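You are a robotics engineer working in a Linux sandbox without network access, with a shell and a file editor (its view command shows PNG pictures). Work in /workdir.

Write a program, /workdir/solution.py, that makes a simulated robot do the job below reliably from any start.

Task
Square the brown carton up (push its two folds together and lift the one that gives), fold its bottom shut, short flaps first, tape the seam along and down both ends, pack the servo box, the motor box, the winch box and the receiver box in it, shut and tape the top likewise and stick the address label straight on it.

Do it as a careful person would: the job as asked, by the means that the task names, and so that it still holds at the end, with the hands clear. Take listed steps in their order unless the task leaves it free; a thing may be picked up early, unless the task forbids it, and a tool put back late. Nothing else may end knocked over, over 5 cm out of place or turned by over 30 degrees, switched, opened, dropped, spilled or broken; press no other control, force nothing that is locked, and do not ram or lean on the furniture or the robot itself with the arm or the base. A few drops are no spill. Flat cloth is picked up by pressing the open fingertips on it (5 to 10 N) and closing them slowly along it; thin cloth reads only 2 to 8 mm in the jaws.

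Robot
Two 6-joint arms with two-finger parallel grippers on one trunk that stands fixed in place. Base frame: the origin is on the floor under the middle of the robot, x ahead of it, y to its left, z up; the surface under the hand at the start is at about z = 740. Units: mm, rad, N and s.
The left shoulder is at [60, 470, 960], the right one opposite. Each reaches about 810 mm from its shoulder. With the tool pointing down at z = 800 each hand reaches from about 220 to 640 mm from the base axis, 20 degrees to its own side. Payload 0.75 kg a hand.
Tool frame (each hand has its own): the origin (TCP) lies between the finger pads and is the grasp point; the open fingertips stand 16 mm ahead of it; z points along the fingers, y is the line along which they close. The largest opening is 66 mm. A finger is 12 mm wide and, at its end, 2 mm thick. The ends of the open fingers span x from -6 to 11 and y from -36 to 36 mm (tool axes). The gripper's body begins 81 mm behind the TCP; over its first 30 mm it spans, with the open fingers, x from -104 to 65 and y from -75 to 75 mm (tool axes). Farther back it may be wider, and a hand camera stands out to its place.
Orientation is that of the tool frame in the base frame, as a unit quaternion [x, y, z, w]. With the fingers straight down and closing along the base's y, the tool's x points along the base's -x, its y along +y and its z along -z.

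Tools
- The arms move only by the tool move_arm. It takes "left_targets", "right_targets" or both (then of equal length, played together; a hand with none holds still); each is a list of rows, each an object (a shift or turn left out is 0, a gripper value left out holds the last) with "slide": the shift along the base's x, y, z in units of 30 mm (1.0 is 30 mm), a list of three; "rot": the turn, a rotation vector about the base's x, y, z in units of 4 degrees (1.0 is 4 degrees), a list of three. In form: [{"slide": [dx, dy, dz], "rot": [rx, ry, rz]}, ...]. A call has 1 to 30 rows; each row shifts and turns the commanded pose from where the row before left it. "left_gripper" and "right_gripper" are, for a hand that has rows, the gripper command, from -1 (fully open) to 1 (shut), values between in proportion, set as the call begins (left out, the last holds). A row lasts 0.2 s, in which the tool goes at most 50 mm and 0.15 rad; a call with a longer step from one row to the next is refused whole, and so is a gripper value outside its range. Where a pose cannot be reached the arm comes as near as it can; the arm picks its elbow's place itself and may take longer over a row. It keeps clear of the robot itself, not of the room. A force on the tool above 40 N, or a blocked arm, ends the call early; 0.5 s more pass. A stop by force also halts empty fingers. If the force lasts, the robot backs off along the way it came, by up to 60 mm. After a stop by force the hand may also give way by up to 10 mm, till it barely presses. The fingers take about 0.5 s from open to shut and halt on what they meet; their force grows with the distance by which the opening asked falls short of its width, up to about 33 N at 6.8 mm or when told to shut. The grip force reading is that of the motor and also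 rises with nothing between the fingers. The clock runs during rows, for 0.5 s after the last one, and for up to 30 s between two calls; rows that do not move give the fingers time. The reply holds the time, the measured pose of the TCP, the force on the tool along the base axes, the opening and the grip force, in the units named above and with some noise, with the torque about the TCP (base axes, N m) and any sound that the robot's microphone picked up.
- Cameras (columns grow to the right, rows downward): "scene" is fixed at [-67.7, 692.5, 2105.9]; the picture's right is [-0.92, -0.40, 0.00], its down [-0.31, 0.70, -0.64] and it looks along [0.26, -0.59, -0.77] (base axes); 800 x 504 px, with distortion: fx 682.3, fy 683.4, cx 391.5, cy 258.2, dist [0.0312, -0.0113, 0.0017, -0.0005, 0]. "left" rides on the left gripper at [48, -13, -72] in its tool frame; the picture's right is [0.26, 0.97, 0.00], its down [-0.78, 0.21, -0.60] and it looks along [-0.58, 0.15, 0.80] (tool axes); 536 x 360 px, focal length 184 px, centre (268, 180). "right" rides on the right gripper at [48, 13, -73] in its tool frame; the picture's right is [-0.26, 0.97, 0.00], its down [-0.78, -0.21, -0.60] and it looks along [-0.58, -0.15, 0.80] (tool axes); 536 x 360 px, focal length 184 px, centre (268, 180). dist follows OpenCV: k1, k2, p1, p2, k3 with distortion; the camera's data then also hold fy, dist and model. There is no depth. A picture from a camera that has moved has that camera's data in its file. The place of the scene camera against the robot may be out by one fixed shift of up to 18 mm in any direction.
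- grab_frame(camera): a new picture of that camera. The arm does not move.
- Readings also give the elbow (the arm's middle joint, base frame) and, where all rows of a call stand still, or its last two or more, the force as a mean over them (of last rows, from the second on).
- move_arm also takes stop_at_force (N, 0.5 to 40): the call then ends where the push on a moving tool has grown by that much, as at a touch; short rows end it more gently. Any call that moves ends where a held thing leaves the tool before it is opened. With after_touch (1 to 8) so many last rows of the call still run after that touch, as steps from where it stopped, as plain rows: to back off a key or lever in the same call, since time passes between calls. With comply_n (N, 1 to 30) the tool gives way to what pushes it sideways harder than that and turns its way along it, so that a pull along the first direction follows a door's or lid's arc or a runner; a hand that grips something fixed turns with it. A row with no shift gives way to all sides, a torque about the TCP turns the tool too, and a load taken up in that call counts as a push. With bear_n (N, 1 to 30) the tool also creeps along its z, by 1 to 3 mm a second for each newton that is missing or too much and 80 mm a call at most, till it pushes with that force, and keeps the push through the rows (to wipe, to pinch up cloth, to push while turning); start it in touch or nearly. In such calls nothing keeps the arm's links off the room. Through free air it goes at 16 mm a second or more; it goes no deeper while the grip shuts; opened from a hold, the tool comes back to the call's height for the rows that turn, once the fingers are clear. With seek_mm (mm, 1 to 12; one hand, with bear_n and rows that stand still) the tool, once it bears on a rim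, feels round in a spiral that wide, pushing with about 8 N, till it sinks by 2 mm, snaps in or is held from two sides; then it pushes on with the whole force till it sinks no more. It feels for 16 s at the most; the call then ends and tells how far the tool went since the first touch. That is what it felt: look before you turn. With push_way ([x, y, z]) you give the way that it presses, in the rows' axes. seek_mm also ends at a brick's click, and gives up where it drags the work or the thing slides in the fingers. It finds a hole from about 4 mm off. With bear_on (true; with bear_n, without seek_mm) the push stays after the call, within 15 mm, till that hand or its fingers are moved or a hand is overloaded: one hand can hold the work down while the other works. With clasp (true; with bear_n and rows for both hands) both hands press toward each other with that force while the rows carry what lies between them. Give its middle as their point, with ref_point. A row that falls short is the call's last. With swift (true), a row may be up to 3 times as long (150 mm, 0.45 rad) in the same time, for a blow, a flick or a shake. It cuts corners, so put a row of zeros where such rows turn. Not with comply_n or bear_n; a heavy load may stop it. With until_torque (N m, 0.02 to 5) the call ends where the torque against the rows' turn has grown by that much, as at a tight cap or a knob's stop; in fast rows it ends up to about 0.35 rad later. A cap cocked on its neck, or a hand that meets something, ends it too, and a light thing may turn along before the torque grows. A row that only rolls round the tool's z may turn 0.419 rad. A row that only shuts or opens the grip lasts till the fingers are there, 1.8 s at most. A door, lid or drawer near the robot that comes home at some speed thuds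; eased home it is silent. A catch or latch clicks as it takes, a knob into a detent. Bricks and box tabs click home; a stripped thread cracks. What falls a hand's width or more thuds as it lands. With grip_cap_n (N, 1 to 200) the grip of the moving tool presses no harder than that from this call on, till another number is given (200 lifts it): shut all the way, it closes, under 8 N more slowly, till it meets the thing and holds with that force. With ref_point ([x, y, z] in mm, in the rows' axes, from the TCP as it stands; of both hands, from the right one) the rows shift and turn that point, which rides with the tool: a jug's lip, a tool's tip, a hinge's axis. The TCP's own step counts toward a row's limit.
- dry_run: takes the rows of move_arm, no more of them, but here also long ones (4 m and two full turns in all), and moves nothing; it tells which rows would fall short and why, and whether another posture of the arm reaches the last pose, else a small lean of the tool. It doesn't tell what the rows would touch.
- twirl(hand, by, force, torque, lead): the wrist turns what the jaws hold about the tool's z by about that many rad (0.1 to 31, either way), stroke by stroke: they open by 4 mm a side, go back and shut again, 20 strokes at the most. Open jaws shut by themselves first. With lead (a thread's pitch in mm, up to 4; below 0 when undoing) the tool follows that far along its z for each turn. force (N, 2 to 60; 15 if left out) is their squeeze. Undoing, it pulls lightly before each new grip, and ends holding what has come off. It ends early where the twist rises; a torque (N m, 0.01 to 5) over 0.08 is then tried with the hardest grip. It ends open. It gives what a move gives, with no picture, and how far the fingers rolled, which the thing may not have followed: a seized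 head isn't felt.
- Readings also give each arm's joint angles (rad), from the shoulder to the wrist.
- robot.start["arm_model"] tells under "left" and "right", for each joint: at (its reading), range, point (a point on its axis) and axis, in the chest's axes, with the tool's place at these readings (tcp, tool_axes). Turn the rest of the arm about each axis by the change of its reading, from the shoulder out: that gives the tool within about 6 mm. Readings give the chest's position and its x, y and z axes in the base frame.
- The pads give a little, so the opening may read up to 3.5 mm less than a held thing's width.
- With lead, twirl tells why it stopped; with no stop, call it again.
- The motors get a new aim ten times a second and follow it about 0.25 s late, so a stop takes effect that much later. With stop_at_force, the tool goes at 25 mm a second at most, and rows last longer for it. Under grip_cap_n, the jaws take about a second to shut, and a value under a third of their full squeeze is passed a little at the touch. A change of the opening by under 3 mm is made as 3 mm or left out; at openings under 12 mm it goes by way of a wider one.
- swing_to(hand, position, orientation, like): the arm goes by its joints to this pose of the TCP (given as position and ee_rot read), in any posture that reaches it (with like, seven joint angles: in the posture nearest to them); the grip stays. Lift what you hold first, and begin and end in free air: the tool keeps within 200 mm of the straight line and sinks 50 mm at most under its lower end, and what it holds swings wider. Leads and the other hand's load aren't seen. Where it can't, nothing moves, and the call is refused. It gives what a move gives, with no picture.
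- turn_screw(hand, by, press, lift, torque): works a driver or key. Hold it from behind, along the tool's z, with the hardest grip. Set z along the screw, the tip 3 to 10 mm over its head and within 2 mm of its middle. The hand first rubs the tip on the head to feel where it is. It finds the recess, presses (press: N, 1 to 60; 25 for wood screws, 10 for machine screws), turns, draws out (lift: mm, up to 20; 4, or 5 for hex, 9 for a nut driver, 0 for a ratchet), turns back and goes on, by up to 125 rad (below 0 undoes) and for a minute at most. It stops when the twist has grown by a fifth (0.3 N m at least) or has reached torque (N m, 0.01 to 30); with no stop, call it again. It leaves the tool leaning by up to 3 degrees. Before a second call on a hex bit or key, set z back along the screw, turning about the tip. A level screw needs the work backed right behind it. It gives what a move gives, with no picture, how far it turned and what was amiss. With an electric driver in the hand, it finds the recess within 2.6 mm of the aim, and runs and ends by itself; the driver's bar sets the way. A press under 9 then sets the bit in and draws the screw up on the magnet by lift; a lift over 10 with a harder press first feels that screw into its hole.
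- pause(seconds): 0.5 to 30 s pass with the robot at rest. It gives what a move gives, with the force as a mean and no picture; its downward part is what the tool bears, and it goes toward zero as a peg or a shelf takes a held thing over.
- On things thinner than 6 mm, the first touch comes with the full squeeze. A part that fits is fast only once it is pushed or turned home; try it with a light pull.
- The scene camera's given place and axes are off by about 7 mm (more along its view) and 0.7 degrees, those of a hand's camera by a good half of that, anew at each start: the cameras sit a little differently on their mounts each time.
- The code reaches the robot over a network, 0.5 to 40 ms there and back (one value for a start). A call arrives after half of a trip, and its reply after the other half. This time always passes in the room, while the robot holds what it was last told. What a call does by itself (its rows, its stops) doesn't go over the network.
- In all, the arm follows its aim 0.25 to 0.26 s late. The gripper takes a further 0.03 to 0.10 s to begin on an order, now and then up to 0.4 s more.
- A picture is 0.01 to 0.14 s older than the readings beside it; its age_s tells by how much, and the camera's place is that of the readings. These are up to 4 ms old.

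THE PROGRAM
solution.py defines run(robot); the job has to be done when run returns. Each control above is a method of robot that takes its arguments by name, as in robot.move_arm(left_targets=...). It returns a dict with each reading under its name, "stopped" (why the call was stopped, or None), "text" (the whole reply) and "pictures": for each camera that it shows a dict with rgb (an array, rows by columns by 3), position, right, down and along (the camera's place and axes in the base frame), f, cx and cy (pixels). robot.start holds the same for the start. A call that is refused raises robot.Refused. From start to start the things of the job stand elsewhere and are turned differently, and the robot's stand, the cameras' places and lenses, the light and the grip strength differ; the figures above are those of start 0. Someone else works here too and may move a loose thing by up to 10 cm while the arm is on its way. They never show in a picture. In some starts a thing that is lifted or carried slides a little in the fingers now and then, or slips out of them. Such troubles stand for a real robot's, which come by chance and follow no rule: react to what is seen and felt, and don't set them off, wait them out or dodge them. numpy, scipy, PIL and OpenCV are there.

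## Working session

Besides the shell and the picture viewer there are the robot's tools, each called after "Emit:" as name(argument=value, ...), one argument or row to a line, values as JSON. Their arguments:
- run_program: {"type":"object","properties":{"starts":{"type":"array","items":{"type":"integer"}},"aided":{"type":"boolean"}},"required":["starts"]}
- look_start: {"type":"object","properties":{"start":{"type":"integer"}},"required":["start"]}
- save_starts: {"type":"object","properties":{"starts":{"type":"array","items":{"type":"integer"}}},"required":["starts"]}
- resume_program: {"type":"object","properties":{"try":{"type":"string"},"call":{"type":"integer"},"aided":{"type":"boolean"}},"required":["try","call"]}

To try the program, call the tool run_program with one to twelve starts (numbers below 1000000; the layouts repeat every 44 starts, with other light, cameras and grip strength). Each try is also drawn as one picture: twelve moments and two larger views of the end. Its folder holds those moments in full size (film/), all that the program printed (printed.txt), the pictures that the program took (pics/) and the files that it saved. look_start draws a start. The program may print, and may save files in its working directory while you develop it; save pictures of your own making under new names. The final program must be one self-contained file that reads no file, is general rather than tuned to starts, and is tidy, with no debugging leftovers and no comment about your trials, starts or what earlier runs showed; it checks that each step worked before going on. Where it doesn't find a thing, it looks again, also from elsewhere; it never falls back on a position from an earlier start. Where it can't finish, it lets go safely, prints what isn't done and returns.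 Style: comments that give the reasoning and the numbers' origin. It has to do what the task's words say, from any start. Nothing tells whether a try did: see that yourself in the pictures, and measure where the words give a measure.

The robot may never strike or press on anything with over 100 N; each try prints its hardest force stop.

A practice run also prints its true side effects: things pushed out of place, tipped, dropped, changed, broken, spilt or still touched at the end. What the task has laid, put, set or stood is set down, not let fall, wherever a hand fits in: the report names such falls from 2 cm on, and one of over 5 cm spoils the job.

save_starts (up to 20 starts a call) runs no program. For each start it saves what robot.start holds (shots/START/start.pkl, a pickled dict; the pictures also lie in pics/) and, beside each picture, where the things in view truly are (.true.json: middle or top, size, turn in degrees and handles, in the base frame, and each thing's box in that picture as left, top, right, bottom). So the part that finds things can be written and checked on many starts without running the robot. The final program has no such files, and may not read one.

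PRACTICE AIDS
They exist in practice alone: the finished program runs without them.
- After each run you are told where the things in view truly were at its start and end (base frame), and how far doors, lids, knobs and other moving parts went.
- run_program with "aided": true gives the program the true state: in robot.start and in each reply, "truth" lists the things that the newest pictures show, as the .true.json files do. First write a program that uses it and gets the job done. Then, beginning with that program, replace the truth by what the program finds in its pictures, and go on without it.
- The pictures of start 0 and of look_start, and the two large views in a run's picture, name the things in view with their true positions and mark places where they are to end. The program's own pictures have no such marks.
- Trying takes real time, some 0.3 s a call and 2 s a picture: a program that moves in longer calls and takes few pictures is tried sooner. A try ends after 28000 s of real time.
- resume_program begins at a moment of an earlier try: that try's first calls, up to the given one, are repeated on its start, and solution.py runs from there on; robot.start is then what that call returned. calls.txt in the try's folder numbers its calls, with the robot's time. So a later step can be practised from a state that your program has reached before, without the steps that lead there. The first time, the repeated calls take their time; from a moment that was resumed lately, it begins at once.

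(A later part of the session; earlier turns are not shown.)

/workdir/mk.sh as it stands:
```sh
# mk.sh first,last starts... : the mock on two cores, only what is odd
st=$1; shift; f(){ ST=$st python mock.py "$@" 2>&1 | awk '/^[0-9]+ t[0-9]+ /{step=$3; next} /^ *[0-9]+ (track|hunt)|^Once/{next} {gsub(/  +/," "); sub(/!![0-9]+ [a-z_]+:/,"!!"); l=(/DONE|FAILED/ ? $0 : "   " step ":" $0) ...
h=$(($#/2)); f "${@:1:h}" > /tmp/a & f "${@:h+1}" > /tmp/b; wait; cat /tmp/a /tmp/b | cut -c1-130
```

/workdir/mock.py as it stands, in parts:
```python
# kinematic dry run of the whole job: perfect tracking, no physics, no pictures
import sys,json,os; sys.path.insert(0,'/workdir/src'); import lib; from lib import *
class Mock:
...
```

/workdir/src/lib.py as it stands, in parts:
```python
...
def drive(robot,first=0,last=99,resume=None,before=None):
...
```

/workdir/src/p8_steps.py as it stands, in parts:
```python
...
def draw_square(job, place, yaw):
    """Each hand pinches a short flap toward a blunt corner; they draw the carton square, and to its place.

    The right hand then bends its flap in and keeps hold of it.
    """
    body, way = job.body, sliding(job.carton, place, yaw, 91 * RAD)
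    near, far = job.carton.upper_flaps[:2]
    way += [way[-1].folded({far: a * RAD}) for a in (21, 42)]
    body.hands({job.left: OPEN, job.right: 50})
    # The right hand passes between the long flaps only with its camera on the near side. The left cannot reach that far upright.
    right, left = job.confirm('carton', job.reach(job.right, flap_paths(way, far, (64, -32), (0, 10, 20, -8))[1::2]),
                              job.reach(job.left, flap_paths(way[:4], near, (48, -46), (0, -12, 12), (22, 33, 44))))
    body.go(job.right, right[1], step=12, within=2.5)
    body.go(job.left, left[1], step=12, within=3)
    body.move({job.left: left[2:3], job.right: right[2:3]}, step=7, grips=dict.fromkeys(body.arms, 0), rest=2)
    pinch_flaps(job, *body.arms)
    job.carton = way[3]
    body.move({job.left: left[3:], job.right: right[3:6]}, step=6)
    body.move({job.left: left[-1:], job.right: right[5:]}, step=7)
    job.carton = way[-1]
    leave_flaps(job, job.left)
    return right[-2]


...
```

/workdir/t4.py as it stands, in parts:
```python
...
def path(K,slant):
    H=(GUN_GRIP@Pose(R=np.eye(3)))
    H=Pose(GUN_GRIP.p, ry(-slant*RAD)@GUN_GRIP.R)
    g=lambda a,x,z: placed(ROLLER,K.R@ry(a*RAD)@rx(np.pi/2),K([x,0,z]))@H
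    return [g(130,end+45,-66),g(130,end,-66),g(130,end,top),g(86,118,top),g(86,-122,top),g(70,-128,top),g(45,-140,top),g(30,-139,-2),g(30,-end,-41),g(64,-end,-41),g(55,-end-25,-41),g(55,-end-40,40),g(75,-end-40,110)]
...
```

```bash
cd /workdir && cat > /tmp/e2.py <<'E'
import sys; sys.path.insert(0,'/workdir'); from ed import *
sub('p8',"(64, -32), (0, 10, 20, -8))[1::2]),","(68, -30), (10, 4))[::2]),")
sub('p8',"for a in (21, 42)]","for a in (20, 40)]")
E
python /tmp/e2.py; time bash mk.sh 0,99 0 1 5 7 17 19 3 10 | grep -v "room [2-5] "
```

```text
   fold_shorts: left room 6 (-63, 55, -90) slack 22 q5 0.6
   pack_box: right room 6 (-5, 22, -180) slack 290 q5 0.9
   pack_box: right room 6 (175, 32, 0) slack 179 q5 1.8
   pack_box: right room 6 (-5, 22, -180) slack 263 q5 1.0
   pack_box: right room 6 (175, 8, 180) slack 203 q5 1.5
0 DONE 329 calls 822 s; cpu 10
   pack_box: right room 6 (-5, 32, 0) slack 270 q5 0.9
   pack_box: right room 6 (175, 15, 180) slack 179 q5 1.5
   pack_box: right room 6 (-5, 32, 0) slack 246 q5 1.0
   pack_box: right room 6 (175, 15, 180) slack 158 q5 1.6
   run_tape: right room 6 (44, 100, 41) slack 187 q5 -1.4
1 DONE 325 calls 789 s; cpu 9
   pack_box: right room 6 (-5, 24, 0) slack 269 q5 0.9
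   pack_box: right room 6 (175, 32, 0) slack 161 q5 1.8
   pack_box: right room 6 (-5, 32, 0) slack 267 q5 0.9
   pack_box: right room 6 (175, 15, 180) slack 170 q5 1.6
   run_tape: right room 6 (44, 100, 41) slack 181 q5 -1.4
5 DONE 319 calls 772 s; cpu 8
   pack_box: right room 6 (-5, 15, -180) slack 156 q5 1.1
   pack_box: right room 6 (175, 22, 180) slack 85 q5 1.8
   pack_box: right room 6 (-5, 8, -180) slack 117 q5 1.4
   pack_box: right room 6 (175, 15, -180) slack 82 q5 1.8
7 DONE 356 calls 852 s; cpu 10
   crease_short: left room 13 (-63, 45, 90) slack 14 q5 0.6
   pack_box: right room 6 (-5, 32, 0) slack 225 q5 0.7
   pack_box: right room 6 (175, 32, 0) slack 79 q5 1.9
   pack_box: right room 6 (-5, 15, 180) slack 153 q5 1.2
   pack_box: right room 6 (175, 24, 0) slack 78 q5 1.9
17 DONE 336 calls 823 s; cpu 9
   fold_first_long: left room 15 (-98, 45, 90) slack 13 q5 1.2
   pack_box: right room 6 (-5, 32, 0) slack 228 q5 0.7
   pack_box: right room 6 (175, 24, 0) slack 97 q5 1.8
   pack_box: right room 6 (-5, 15, 180) slack 156 q5 1.2
   pack_box: right room 6 (175, 24, 0) slack 80 q5 1.9
19 DONE 336 calls 832 s; cpu 8
   pack_box: right room 6 (-5, 15, 180) slack 185 q5 1.1
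   pack_box: right room 6 (175, 8, -180) slack 154 q5 1.4
   pack_box: right room 6 (-5, 8, -180) slack 149 q5 1.3
   pack_box: right room 6 (175, 15, 180) slack 122 q5 1.7
3 DONE 363 calls 858 s; cpu 12
   pack_box: right room 6 (-5, 22, -180) slack 263 q5 0.9
   pack_box: right room 6 (175, 15, -180) slack 191 q5 1.5
   pack_box: right room 6 (-5, 32, 0) slack 265 q5 0.9
   pack_box: right room 6 (175, 8, -180) slack 183 q5 1.5
10 DONE 318 calls 775 s; cpu 8
real	0m37.632s
user	1m14.462s
sys	0m0.076s
```

```bash
cd /workdir && cat > solution.py <<'E'
import sys; sys.path.insert(0,'/workdir/src')
from lib import *
def run(robot):
    PEEK.update(['crack_carton','draw_square','crease_short','fold_shorts','fold_first_long'])
    drive(robot)
E
```

```text
(no output)
```

Emit:
run_program(
  starts=[0,9,17,2],
  aided=true,
)

```text
start 0: the program ran to its end; ended at 576 s after 476 calls; force stops 4, the hardest at 40 N; side effects: post carton back bottom is still touched; picture: runs/095_start0/film.png
truly, at the start (base frame, mm): brown carton middle [350.0, -270.0, 742.0], turned -95.0 degrees; servo box middle [294.0, 46.0, 765.0], turned -92.0 degrees; brown carton inside top [306.0, -266.0, 828.0], turned -95.0 degrees; motor box middle [291.0, -54.0, 769.0], turned -92.0 degrees; winch box middle [388.0, 42.0, 767.0], turned -92.0 degrees; receiver box middle [385.0, -58.0, 761.0], turned -92.0 degrees; address label middle [529.0, -4.0, 815.0], turned -90.0 degrees; brown carton back top flap middle [429.0, -447.0, 752.0], turned to 0.0 degrees (shut 90.0, open 0.0); brown carton back wall middle [335.0, -439.0, 752.0], turned to 178.0 degrees (shut 90.0, open 0.0); brown carton front top flap middle [444.0, -278.0, 742.0], turned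 to 0.0 degrees (shut 90.0, open 0.0); brown carton left top flap middle [443.0, -243.0, 749.0], turned to 0.0 degrees (shut 90.0, open 0.0); brown carton left wall middle [353.0, -235.0, 749.0], turned to 2.0 degrees (shut 90.0, open 0.0); goods board middle [339.0, -6.0, 744.0], turned -92.0 degrees; brown carton back bottom flap middle [242.0, -431.0, 752.0], turned to 0.0 degrees (shut 90.0, open 0.0); brown carton front bottom flap middle [257.0, -262.0, 742.0], turned to 0.0 degrees (shut 90.0, open 0.0); leaflet middle [723.0, -315.0, 873.0], turned -91.0 degrees
truly, at the end (base frame, mm): brown carton middle [289.0, -356.0, 876.0], turned -24.0 degrees; brown carton inside top [325.0, -277.0, 921.0], turned -24.0 degrees; motor box middle [291.0, -54.0, 769.0], turned -92.0 degrees; winch box middle [388.0, 42.0, 767.0], turned -92.0 degrees; receiver box middle [383.0, -51.0, 761.0], turned -94.0 degrees; address label middle [529.0, -4.0, 815.0], turned -90.0 degrees; brown carton back bottom flap middle [365.0, -201.0, 970.0], turned to 1.8 degrees (shut 90.0, open 0.0); brown carton front bottom flap middle [290.0, -355.0, 970.0], turned to 1.5 degrees (shut 90.0, open 0.0); brown carton back wall middle [366.0, -200.0, 876.0], turned to 91.7 degrees (shut 90.0, open 0.0); brown carton left bottom flap middle [250.0, -244.0, 945.0], turned to 59.9 degrees (shut 90.0, open 0.0); brown carton right bottom flap middle [404.0, -311.0, 942.0], turned to 64.2 degrees (shut 90.0, open 0.0); brown carton left wall middle [217.0, -227.0, 876.0], turned to 88.3 degrees (shut 90.0, open 0.0); brown carton back top flap middle [366.0, -200.0, 783.0], turned to 0.2 degrees (shut 90.0, open 0.0); brown carton right wall middle [439.0, -328.0, 876.0], turned to 88.3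 degrees (shut 90.0, open 0.0); brown carton left top flap middle [217.0, -227.0, 787.0], turned to 0.0 degrees (shut 90.0, open 0.0); brown carton front top flap middle [289.0, -356.0, 783.0], turned to -0.2 degrees (shut 90.0, open 0.0)
truly, parts that move: brown carton back top flap turns from 90 (shut) to 0 (open) degrees: 0 at the start, -3 to 4.2 on the way, 0.2 at the end; brown carton back wall turns from 90 (shut) to 0 (open) degrees: 178 at the start, 45 to 178 on the way, 91.7 at the end; brown carton front top flap turns from 90 (shut) to 0 (open) degrees: 0 at the start, -5.8 to 3.8 on the way, -0.2 at the end; brown carton left top flap turns from 90 (shut) to 0 (open) degrees: 0 at the start, 0 to 0.1 on the way, 0 at the end; brown carton left wall turns from 90 (shut) to 0 (open) degrees: 2 at the start, 2 to 135 on the way, 88.3 at the end; brown carton back bottom flap turns from 90 (shut) to 0 (open) degrees: 0 at the start, -15.7 to 13.1 on the way, 1.8 at the end; brown carton front bottom flap turns from 90 (shut) to 0 (open) degrees: 0 at the start, -13.8 to 3 on the way, 1.5 at the end; brown carton left bottom flap turns from 90 (shut) to 0 (open) degrees: 0 at the start, -42.2 to 101 on the way, 59.9 at the end
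FAILED Trouble('one of its steps fails again and again')

start 9: the program ran to its end; ended at 607 s after 493 calls; force stops 0; side effects: none; picture: runs/095_start9/film.png
truly, at the start (base frame, mm): servo box middle [343.0, 157.0, 765.0], turned -90.0 degrees; brown carton inside top [400.0, -148.0, 828.0], turned -90.0 degrees; motor box middle [343.0, 57.0, 769.0], turned -90.0 degrees; winch box middle [437.0, 157.0, 767.0], turned -90.0 degrees; receiver box middle [437.0, 57.0, 761.0], turned -90.0 degrees; address label middle [569.0, 82.0, 815.0], turned -90.0 degrees; goods board middle [390.0, 107.0, 744.0], turned -90.0 degrees; brown carton left bottom flap middle [355.0, -113.0, 749.0], turned to 0.0 degrees (shut 90.0, open 0.0); brown carton left wall middle [445.0, -113.0, 749.0], turned to 2.0 degrees (shut 90.0, open 0.0); label feeder middle [595.0, 82.0, 777.0], turned -90.0 degrees; brown carton front bottom flap middle [351.0, -148.0, 742.0], turned to 0.0 degrees (shut 90.0, open 0.0); brown carton left top flap middle [535.0, -113.0, 749.0], turned to 0.0 degrees (shut 90.0, open 0.0); brown carton front top flap middle [539.0, -148.0, 742.0], turned to 0.0 degrees (shut 90.0, open 0.0); brown carton back bottom flap middle [351.0, -318.0, 752.0], turned to 0.0 degrees (shut 90.0, open 0.0); brown carton right bottom flap middle [355.0, -353.0, 745.0], turned to -0.0 degrees (shut 90.0, open 0.0); brown carton back wall middle [445.0, -318.0, 752.0], turned to 178.0 degrees (shut 90.0, open 0.0)
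truly, at the end (base frame, mm): brown carton middle [291.0, -258.0, 876.0], turned -29.0 degrees; brown carton inside top [333.0, -182.0, 921.0], turned -29.0 degrees; motor box middle [343.0, 57.0, 769.0], turned -90.0 degrees; receiver box middle [437.0, 57.0, 761.0], turned -90.0 degrees; address label middle [569.0, 82.0, 815.0], turned -90.0 degrees; brown carton back bottom flap middle [380.0, -110.0, 970.0], turned to 1.1 degrees (shut 90.0, open 0.0); brown carton back wall middle [381.0, -109.0, 876.0], turned to 92.1 degrees (shut 90.0, open 0.0); brown carton front bottom flap middle [291.0, -258.0, 970.0], turned to -1.2 degrees (shut 90.0, open 0.0); brown carton right bottom flap middle [409.0, -223.0, 943.0], turned to 63.5 degrees (shut 90.0, open 0.0); brown carton left bottom flap middle [260.0, -142.0, 948.0], turned to 54.9 degrees (shut 90.0, open 0.0); brown carton back top flap middle [381.0, -108.0, 783.0], turned to -1.1 degrees (shut 90.0, open 0.0); brown carton left wall middle [230.0, -124.0, 876.0], turned to 87.9 degrees (shut 90.0, open 0.0); brown carton right wall middle [442.0, -242.0, 876.0], turned to 87.9 degrees (shut 90.0, open 0.0); goods board middle [390.0, 107.0, 744.0], turned -90.0 degrees; brown carton left top flap middle [230.0, -124.0, 787.0], turned to 0.0 degrees (shut 90.0, open 0.0); brown carton right top flap middle [442.0, -243.0, 787.0], turned to -0.0 degrees (shut 90.0, open 0.0)
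truly, parts that move: brown carton left bottom flap turns from 90 (shut) to 0 (open) degrees: 0 at the start, -42.4 to 93.3 on the way, 54.9 at the end; brown carton left wall turns from 90 (shut) to 0 (open) degrees: 2 at the start, 2 to 117.2 on the way, 87.9 at the end; brown carton front bottom flap turns from 90 (shut) to 0 (open) degrees: 0 at the start, -11.4 to 2.1 on the way, -1.2 at the end; brown carton left top flap turns from 90 (shut) to 0 (open) degrees: 0 at the start, 0 to 0 on the way, 0 at the end; brown carton front top flap turns from 90 (shut) to 0 (open) degrees: 0 at the start, -5 to 3.1 on the way, 2.8 at the end; brown carton back bottom flap turns from 90 (shut) to 0 (open) degrees: 0 at the start, -16.4 to 9.7 on the way, 1.1 at the end; brown carton right bottom flap turns from 90 (shut) to 0 (open) degrees: -0 at the start, -0.2 to 106.2 on the way, 63.5 at the end; brown carton back wall turns from 90 (shut) to 0 (open) degrees: 178 at the start, 45 to 178 on the way, 92.1 at the end
FAILED Trouble('one of its steps fails again and again')

start 17: the program ran to its end; ended at 176 s after 117 calls; force stops 0; side effects: none; picture: runs/095_start17/film.png
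truly, at the start (base frame, mm): brown carton middle [465.0, -215.0, 742.0], turned -79.0 degrees; servo box middle [389.0, 111.0, 765.0], turned -93.0 degrees; brown carton inside top [421.0, -224.0, 828.0], turned -79.0 degrees; motor box middle [384.0, 11.0, 769.0], turned -93.0 degrees; winch box middle [483.0, 106.0, 767.0], turned -93.0 degrees; receiver box middle [478.0, 7.0, 761.0], turned -93.0 degrees; address label middle [619.0, 32.0, 815.0], turned -90.0 degrees; brown carton back bottom flap middle [406.0, -400.0, 752.0], turned to 0.0 degrees (shut 90.0, open 0.0); brown carton front bottom flap middle [373.0, -233.0, 742.0], turned to 0.0 degrees (shut 90.0, open 0.0); brown carton left bottom flap middle [370.0, -198.0, 749.0], turned to 0.0 degrees (shut 90.0, open 0.0); goods board middle [434.0, 59.0, 744.0], turned -93.0 degrees; brown carton back wall middle [498.0, -382.0, 752.0], turned to 178.0 degrees (shut 90.0, open 0.0); brown carton left wall middle [458.0, -181.0, 749.0], turned to 2.0 degrees (shut 90.0, open 0.0); brown carton back top flap middle [590.0, -364.0, 752.0], turned to 0.0 degrees (shut 90.0, open 0.0); brown carton front top flap middle [557.0, -197.0, 742.0], turned to 0.0 degrees (shut 90.0, open 0.0); brown carton left top flap middle [546.0, -163.0, 749.0], turned to 0.0 degrees (shut 90.0, open 0.0)
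truly, at the end (base frame, mm): brown carton middle [469.0, -212.0, 742.0], turned -81.0 degrees; servo box middle [389.0, 111.0, 765.0], turned -93.0 degrees; brown carton inside top [425.0, -219.0, 828.0], turned -81.0 degrees; motor box middle [384.0, 13.0, 769.0], turned -94.0 degrees; winch box middle [483.0, 106.0, 767.0], turned -93.0 degrees; receiver box middle [478.0, 7.0, 761.0], turned -93.0 degrees; address label middle [619.0, 32.0, 815.0], turned -90.0 degrees; goods board middle [434.0, 59.0, 744.0], turned -93.0 degrees; brown carton left bottom flap middle [375.0, -191.0, 754.0], turned to 0.0 degrees (shut 90.0, open 0.0); brown carton left wall middle [464.0, -177.0, 754.0], turned to 6.0 degrees (shut 90.0, open 0.0); brown carton front bottom flap middle [376.0, -227.0, 742.0], turned to 0.2 degrees (shut 90.0, open 0.0); brown carton left top flap middle [552.0, -163.0, 754.0], turned to 0.0 degrees (shut 90.0, open 0.0); brown carton front top flap middle [562.0, -198.0, 742.0], turned to 0.4 degrees (shut 90.0, open 0.0); label feeder middle [645.0, 32.0, 777.0], turned -90.0 degrees; red tape gun middle [512.0, -620.0, 769.0], turned 35.0 degrees; brown carton right bottom flap middle [412.0, -428.0, 751.0], turned to -0.0 degrees (shut 90.0, open 0.0)
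truly, parts that move: brown carton back bottom flap turns from 90 (shut) to 0 (open) degrees: 0 at the start, 0 to 0 on the way, 0 at the end; brown carton front bottom flap turns from 90 (shut) to 0 (open) degrees: 0 at the start, 0 to 0.2 on the way, 0.2 at the end; brown carton left bottom flap turns from 90 (shut) to 0 (open) degrees: 0 at the start, 0 to 0 on the way, 0 at the end; brown carton back wall turns from 90 (shut) to 0 (open) degrees: 178 at the start, 143.8 to 178 on the way, 174 at the end; brown carton left wall turns from 90 (shut) to 0 (open) degrees: 2 at the start, 2 to 36.2 on the way, 6 at the end; brown carton back top flap turns from 90 (shut) to 0 (open) degrees: 0 at the start, 0 to 0 on the way, 0 at the end; brown carton front top flap turns from 90 (shut) to 0 (open) degrees: 0 at the start, 0 to 0.4 on the way, 0.4 at the end; brown carton left top flap turns from 90 (shut) to 0 (open) degrees: 0 at the start, 0 to 0 on the way, 0 at the end
FAILED Trouble('one of its steps fails again and again')

start 2: the program ran to its end; ended at 495 s after 376 calls; force stops 0; side effects: none; picture: runs/095_start2/film.png
truly, at the start (base frame, mm): brown carton middle [435.0, -172.0, 742.0], turned -88.0 degrees; servo box middle [339.0, 159.0, 765.0], turned -85.0 degrees; brown carton inside top [390.0, -173.0, 828.0], turned -88.0 degrees; motor box middle [348.0, 59.0, 769.0], turned -85.0 degrees; winch box middle [432.0, 167.0, 767.0], turned -85.0 degrees; receiver box middle [441.0, 67.0, 761.0], turned -85.0 degrees; address label middle [576.0, 95.0, 815.0], turned -86.0 degrees; goods board middle [390.0, 113.0, 744.0], turned -85.0 degrees; brown carton front bottom flap middle [341.0, -175.0, 742.0],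 turned to 0.0 degrees (shut 90.0, open 0.0); brown carton left bottom flap middle [344.0, -139.0, 749.0], turned to 0.0 degrees (shut 90.0, open 0.0); brown carton back bottom flap middle [346.0, -344.0, 752.0], turned to 0.0 degrees (shut 90.0, open 0.0); brown carton left wall middle [434.0, -137.0, 749.0], turned to 2.0 degrees (shut 90.0, open 0.0); brown carton back wall middle [440.0, -342.0, 752.0], turned to 178.0 degrees (shut 90.0, open 0.0); brown carton left top flap middle [524.0, -134.0, 749.0], turned to 0.0 degrees (shut 90.0, open 0.0); brown carton front top flap middle [528.0, -169.0, 742.0], turned to 0.0 degrees (shut 90.0, open 0.0); brown carton back top flap middle [533.0, -339.0, 752.0], turned to 0.0 degrees (shut 90.0, open 0.0)
truly, at the end (base frame, mm): brown carton middle [339.0, -246.0, 876.0], turned -22.0 degrees; servo box middle [339.0, 159.0, 765.0], turned -85.0 degrees; brown carton inside top [372.0, -166.0, 921.0], turned -22.0 degrees; motor box middle [345.0, 61.0, 769.0], turned -86.0 degrees; winch box middle [433.0, 177.0, 767.0], turned -93.0 degrees; receiver box middle [441.0, 67.0, 761.0], turned -85.0 degrees; address label middle [576.0, 95.0, 815.0], turned -86.0 degrees; brown carton back bottom flap middle [410.0, -89.0, 970.0], turned to 1.5 degrees (shut 90.0, open 0.0); brown carton front bottom flap middle [340.0, -245.0, 970.0], turned to 1.3 degrees (shut 90.0, open 0.0); brown carton back wall middle [411.0, -88.0, 876.0], turned to 91.9 degrees (shut 90.0, open 0.0); brown carton left bottom flap middle [295.0, -135.0, 948.0], turned to 55.1 degrees (shut 90.0, open 0.0); brown carton right bottom flap middle [452.0, -198.0, 942.0], turned to 63.8 degrees (shut 90.0, open 0.0); brown carton left wall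 middle [262.0, -120.0, 876.0], turned to 88.1 degrees (shut 90.0, open 0.0); brown carton back top flap middle [410.0, -88.0, 783.0], turned to 0.4 degrees (shut 90.0, open 0.0); brown carton left top flap middle [262.0, -120.0, 787.0], turned to 0.0 degrees (shut 90.0, open 0.0); goods board middle [390.0, 113.0, 744.0], turned -85.0 degrees
truly, parts that move: brown carton front bottom flap turns from 90 (shut) to 0 (open) degrees: 0 at the start, -2.7 to 3.4 on the way, 1.3 at the end; brown carton left bottom flap turns from 90 (shut) to 0 (open) degrees: 0 at the start, -28.1 to 94.5 on the way, 55.1 at the end; brown carton back bottom flap turns from 90 (shut) to 0 (open) degrees: 0 at the start, -17.2 to 7.4 on the way, 1.5 at the end; brown carton left wall turns from 90 (shut) to 0 (open) degrees: 2 at the start, 2 to 135 on the way, 88.1 at the end; brown carton back wall turns from 90 (shut) to 0 (open) degrees: 178 at the start, 45 to 178 on the way, 91.9 at the end; brown carton left top flap turns from 90 (shut) to 0 (open) degrees: 0 at the start, 0 to 0 on the way, 0 at the end; brown carton front top flap turns from 90 (shut) to 0 (open) degrees: 0 at the start, -5.1 to 5.1 on the way, 0.4 at the end; brown carton back top flap turns from 90 (shut) to 0 (open) degrees: 0 at the start, -2.5 to 3.4 on the way, 0.4 at the end
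FAILED Trouble('one of its steps fails again and again')
```

```bash
cd /workdir; python lg.py 095 | grep -v peek | cut -c1-150 | head -150
```

```text
##### 095_start0
gauge [2,1,0] bo maxerr 3
== 39 stage 0
41 crack_carton 20 0
     left room 5 (-65, 24, 0) slack 27 q5 0.9
>>67 stopped in row 5 (left hand): the force on the tool passed its limit at 40 N (the readings are  L[6,-9,2] R[-2,-1,4]
75 crack_carton 23 0
>>95 stopped in row 9 (right hand): the force on the tool passed its limit at 40 N (the readings are L[5,-10,0] R[-4,1,1]
103 crack_carton 23 -3
>>119 stopped in row 4 (left hand): the force on the tool passed its limit at 40 N (the readings are  L[6,-14,4] R[-2,-3,0]
127 open_carton
>>146 stopped in row 7 (right hand): the force on the tool passed its limit at 40 N (the readings are L[2,-2,0] R[1,1,0]
!!146 open_carton: Trouble('the right hand was stopped') line [126]
Once more, as the right hand was stopped.
 151 slr 358/56%/2.4! l[343,-361,753] y-5 W7 | err[-10,-39,-73] y1 W-67
 151 hunt slr 251/83%/1.1 l[352,-321,824] y-5 W74 | err[-1,1,-2] y0 W0 3s
151 tip_up bottom [352,-295]
 172 slr 314/97%/1.7 b[347,-294,876] y9 W74 | err[-8,4,-3] y-3 W0 T[-1. -0.1 0.1]
== 172 stage 1
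 175 slr 347/96%/1.6 b[347,-294,876] y9 W74 | err[-8,5,-3] y-3 W0 T[-1. -0.1 0.1]
175 shift_carton [352,-275]; 190 square_up [352,-275]; 190 draw_square [352,-275]
219 crease_short
     left room 7 (-61, 55, 180) slack 14 q5 0.7
     left room -1 (-53, 65, 180) slack 5 q5 0.7
249 shift_carton [352,-275]; 265 shift_carton [352,-275]; 280 fold_shorts
     right room 1 (0, 0, 124) slack 136 q5 1.6
     left room -1 (-59, 65, 180) slack 28 q5 0.5
300 fold_first_long
  !!302 fold_first_long: Trouble('the left arm has no posture for its next step') line [345]
Once more, as the left arm has no posture for its next step.
307 shift_carton [352,-275]; 323 fold_shorts
     left room 6 (-63, 55, 90) slack 20 q5 0.6
347 fold_first_long
     left room 15 (-100, 45, 90) slack 14 q5 1.1
 370 slr 341/60%/2.0! b[350,-273,876] y50 W87 lb90 bb90 rb90 | err[25,22,-1] y-9 W-2 lb=53 bb=2 rb=64
 370 hunt slr 311/79%/1.5 b[327,-293,876] y59 W89 fb-6 lb86 rb63 | err[2,3,-1] y0 W-1 lb=53 5s
Once more, as a flap has not stayed down.
374 shift_carton [352,-275]; 391 fold_shorts
     left room -2 (-58, 65, 180) slack 31 q5 0.5
414 fold_first_long
     left room 15 (-95, 45, 90) slack 15 q5 1.0
 441 slr 260/32%/3.2! b[351,-288,876] y54 W88 lb90 bb90 rb90 | err[22,23,-1] y-32 W0 lb=60 bb=1 rb=66
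 441 hunt slr 310/26%/4.1! b[351,-288,876] y54 W88 lb90 bb90 rb90 | err[22,23,-1] y-32 W0 lb=60 bb=1 rb=66 5s
 444 slrr 362/16%/3.3! b[351,-288,876] y54 W88 lb90 bb90 rb90 | err[22,23,-1] y-32 W0 lb=60 bb=1 rb=66
 444 hunt slrr 480/84%/1.0 b[328,-308,876] y87 W88 fb-5 lb100 rb65 | err[-1,2,-1] y0 W0 lb=60 6s
Once more, as a flap has not stayed down.
448 shift_carton [352,-275]; 465 shift_carton [352,-275]
FAILED Trouble('one of its steps fails again and again') 11 min cpu 84
##### 095_start17
gauge [1,2,0] bo maxerr 3
== 39 stage 0
41 crack_carton 20 0
75 open_carton
     right room -4 (61, 25, 55) slack 216 q5 0.8
  !!78 open_carton: Trouble('the right hand has no room for its next step') line [119, 54]
Once more, as the right hand has no room for its next step.
83 open_carton
     left room 4 (-66, 35, -150) slack 66 q5 0.5
     right room -5 (61, 25, 55) slack 215 q5 0.8
  !!84 open_carton: Trouble('the right hand has no room for its next step') line [119, 54]
Once more, as the right hand has no room for its next step.
89 open_carton
     right room -5 (61, 25, 55) slack 216 q5 0.8
  !!90 open_carton: Trouble('the right hand has no room for its next step') line [119, 54]
Once more, as the right hand has no room for its next step.
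94 open_carton
     right room -6 (61, 25, 55) slack 216 q5 0.8
  !!96 open_carton: Trouble('the right hand has no room for its next step') line [119, 54]
Once more, as the right hand has no room for its next step.
100 open_carton
     right room -6 (61, 25, 55) slack 216 q5 0.8
  !!101 open_carton: Trouble('the right hand has no room for its next step') line [119, 54]
Once more, as the right hand has no room for its next step.
105 open_carton
     left room 4 (-66, 35, -150) slack 66 q5 0.5
     right room -5 (61, 25, 55) slack 216 q5 0.8
  !!110 open_carton: Trouble('the right hand has no room for its next step') line [119, 54]
Once more, as the right hand has no room for its next step.
114 open_carton
     left room 4 (-66, 35, -150) slack 66 q5 0.5
     right room -6 (61, 25, 55) slack 216 q5 0.8
  !!116 open_carton: Trouble('the right hand has no room for its next step') line [119, 54]
Once more, as the right hand has no room for its next step.
FAILED Trouble('one of its steps fails again and again') 3 min cpu 20
##### 095_start2
gauge [-4,0,0] b maxerr 4
== 39 stage 0
41 crack_carton 20 0
67 open_carton; 90 tip_up bottom [392,-177]
== 110 stage 1
113 shift_carton [392,-160]; 127 square_up [392,-160]; 127 draw_square [392,-160]
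 153 slr 316/73%/1.7! b[392,-155,876] y50 W93 lb-5 bb-8 rb34 | err[3,-2,-5] y-1 W1 lb=-13
 153 hunt slr 308/75%/0.9! b[390,-154,876] y51 W93 lb-7 bb-7 rt-5 rb34 | err[2,-1,-5] y-1 W1 3s
 153 slr 350/89%/1.4 b[390,-153,876] y51 W92 lb-16 bb-6 rt-6 rb34 | err[1,0,-5] y0 W0
153 crease_short
170 fold_shorts
192 fold_first_long
 218 slr 259/56%/2.7! b[376,-165,876] y47 W92 lb90 bb90 rb90 | err[26,21,-1] y-17 W4 lb=50 bb=-1 rb=64
 218 hunt slr 311/94%/1.1 b[351,-186,876] y63 W89 lb67 rb129 | err[2,-1,-1] y-1 W1 lb=50 rb=64 1s
Once more, as a flap has not stayed down.
222 shift_carton [392,-160]; 238 shift_carton [392,-160]; 254 fold_shorts
282 fold_first_long
 306 slr 258/44%/2.7! b[379,-172,876] y54 W89 lb90 bb90 rb90 | err[31,21,-1] y-18 W1 lb=55 bb=1 rb=65
 306 hunt slr 316/73%/1.3! b[349,-193,876] y71 W88 lb95 bb11 rb65 | err[1,0,-1] y0 W0 lb=55 bb=1 5s
Once more, as a flap has not stayed down.
310 shift_carton [392,-160]; 327 shift_carton [392,-160]; 344 shift_carton [392,-160]; 360 shift_carton [392,-160]
FAILED Trouble('one of its steps fails again and again') 9 min cpu 67
##### 095_start9
 41 gun sr 149/36%/2.7! [497,-540,769] y11 | err[32,13,0] y1
 41 hunt gun sr 148/36%/1.6! [497,-540,769] y11 | err[32,13,0] y1 0s
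 41 gun sr 149/36%/2.7! [497,-540,769] y11 | err[32,13,0] y1
 41 hunt gun sr 148/36%/1.6! [497,-540,769] y11 | err[32,13,0] y1 0s
 41 gun sr 149/36%/2.7! [497,-540,769] y11 | err[32,13,0] y1
 43 gun srr 240/82%/1.4 [472,-547,769] y11 | err[7,6,0] y1
gauge [5,3,0] bo maxerr 3
== 43 stage 0
45 crack_carton 20 0
75 open_carton; 99 tip_up bottom [398,-180]
== 121 stage 1
124 shift_carton [398,-160]; 140 square_up [398,-160]; 140 draw_square [398,-160]
168 crease_short
199 shift_carton [398,-160]; 217 fold_shorts
Once more, as a flap has not stayed down.
244 shift_carton [398,-160]; 258 fold_shorts
277 fold_first_long
 301 slr 273/44%/4.1! b[400,-172,876] y48 W90 lb90 bb90 rb90 | err[34,20,-1] y-18 W2 lb=54 bb=1 rb=63
 301 hunt slr 310/77%/1.1 b[366,-192,876] y66 W88 lb90 bb89 rb90 | err[0,0,-1] y0 W0 lb=54 bb=1 rb=63 5s
Once more, as a flap has not stayed down.
305 shift_carton [398,-160]; 322 fold_shorts
Once more, as a flap has not stayed down.
350 fold_shorts
Once more, as a flap has not stayed down.
380 shift_carton [398,-160]; 394 fold_shorts
Once more, as a flap has not stayed down.
418 fold_shorts
Once more, as a flap has not stayed down.
447 fold_shorts
 469 slr 339/87%/1.7 b[376,-165,876] y42 W93 fb24 lb92 rb99 | err[-1,-3,-1] y1 W1 fb=-1
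469 fold_first_long
 475 slr 309/91%/1.8 b[377,-166,876] y42 W93 fb24 lb91 rb103 | err[1,-4,-1] y1 W2 fb=-1
 492 slr 326/48%/1.7! b[377,-166,876] y42 W93 fb24 lb90 bb90 rb90 | err[36,14,-1] y-19 W5 fb=-1 lb=55 bb=1 rb=64
 492 hunt slr 332/81%/1.0 b[342,-182,876] y61 W87 lb91 rb129 | err[1,-2,-1] y0 W-1 lb=55 rb=64 5s
Once more, as a flap has not stayed down.
FAILED Trouble('one of its steps fails again and again') 11 min cpu 86
```

```bash
cd /workdir; wc -l src/*.py
```

```text
    17 src/dv.py
   168 src/lib.py
   190 src/p1_geom.py
   213 src/p2_arm.py
   135 src/p3_room.py
   187 src/p4_plan.py
   333 src/p5_eye.py
   193 src/p6_things.py
   255 src/p7_know.py
   827 src/p8_steps.py
   119 src/p9_run.py
    19 src/vis0.py
  2656 total
```

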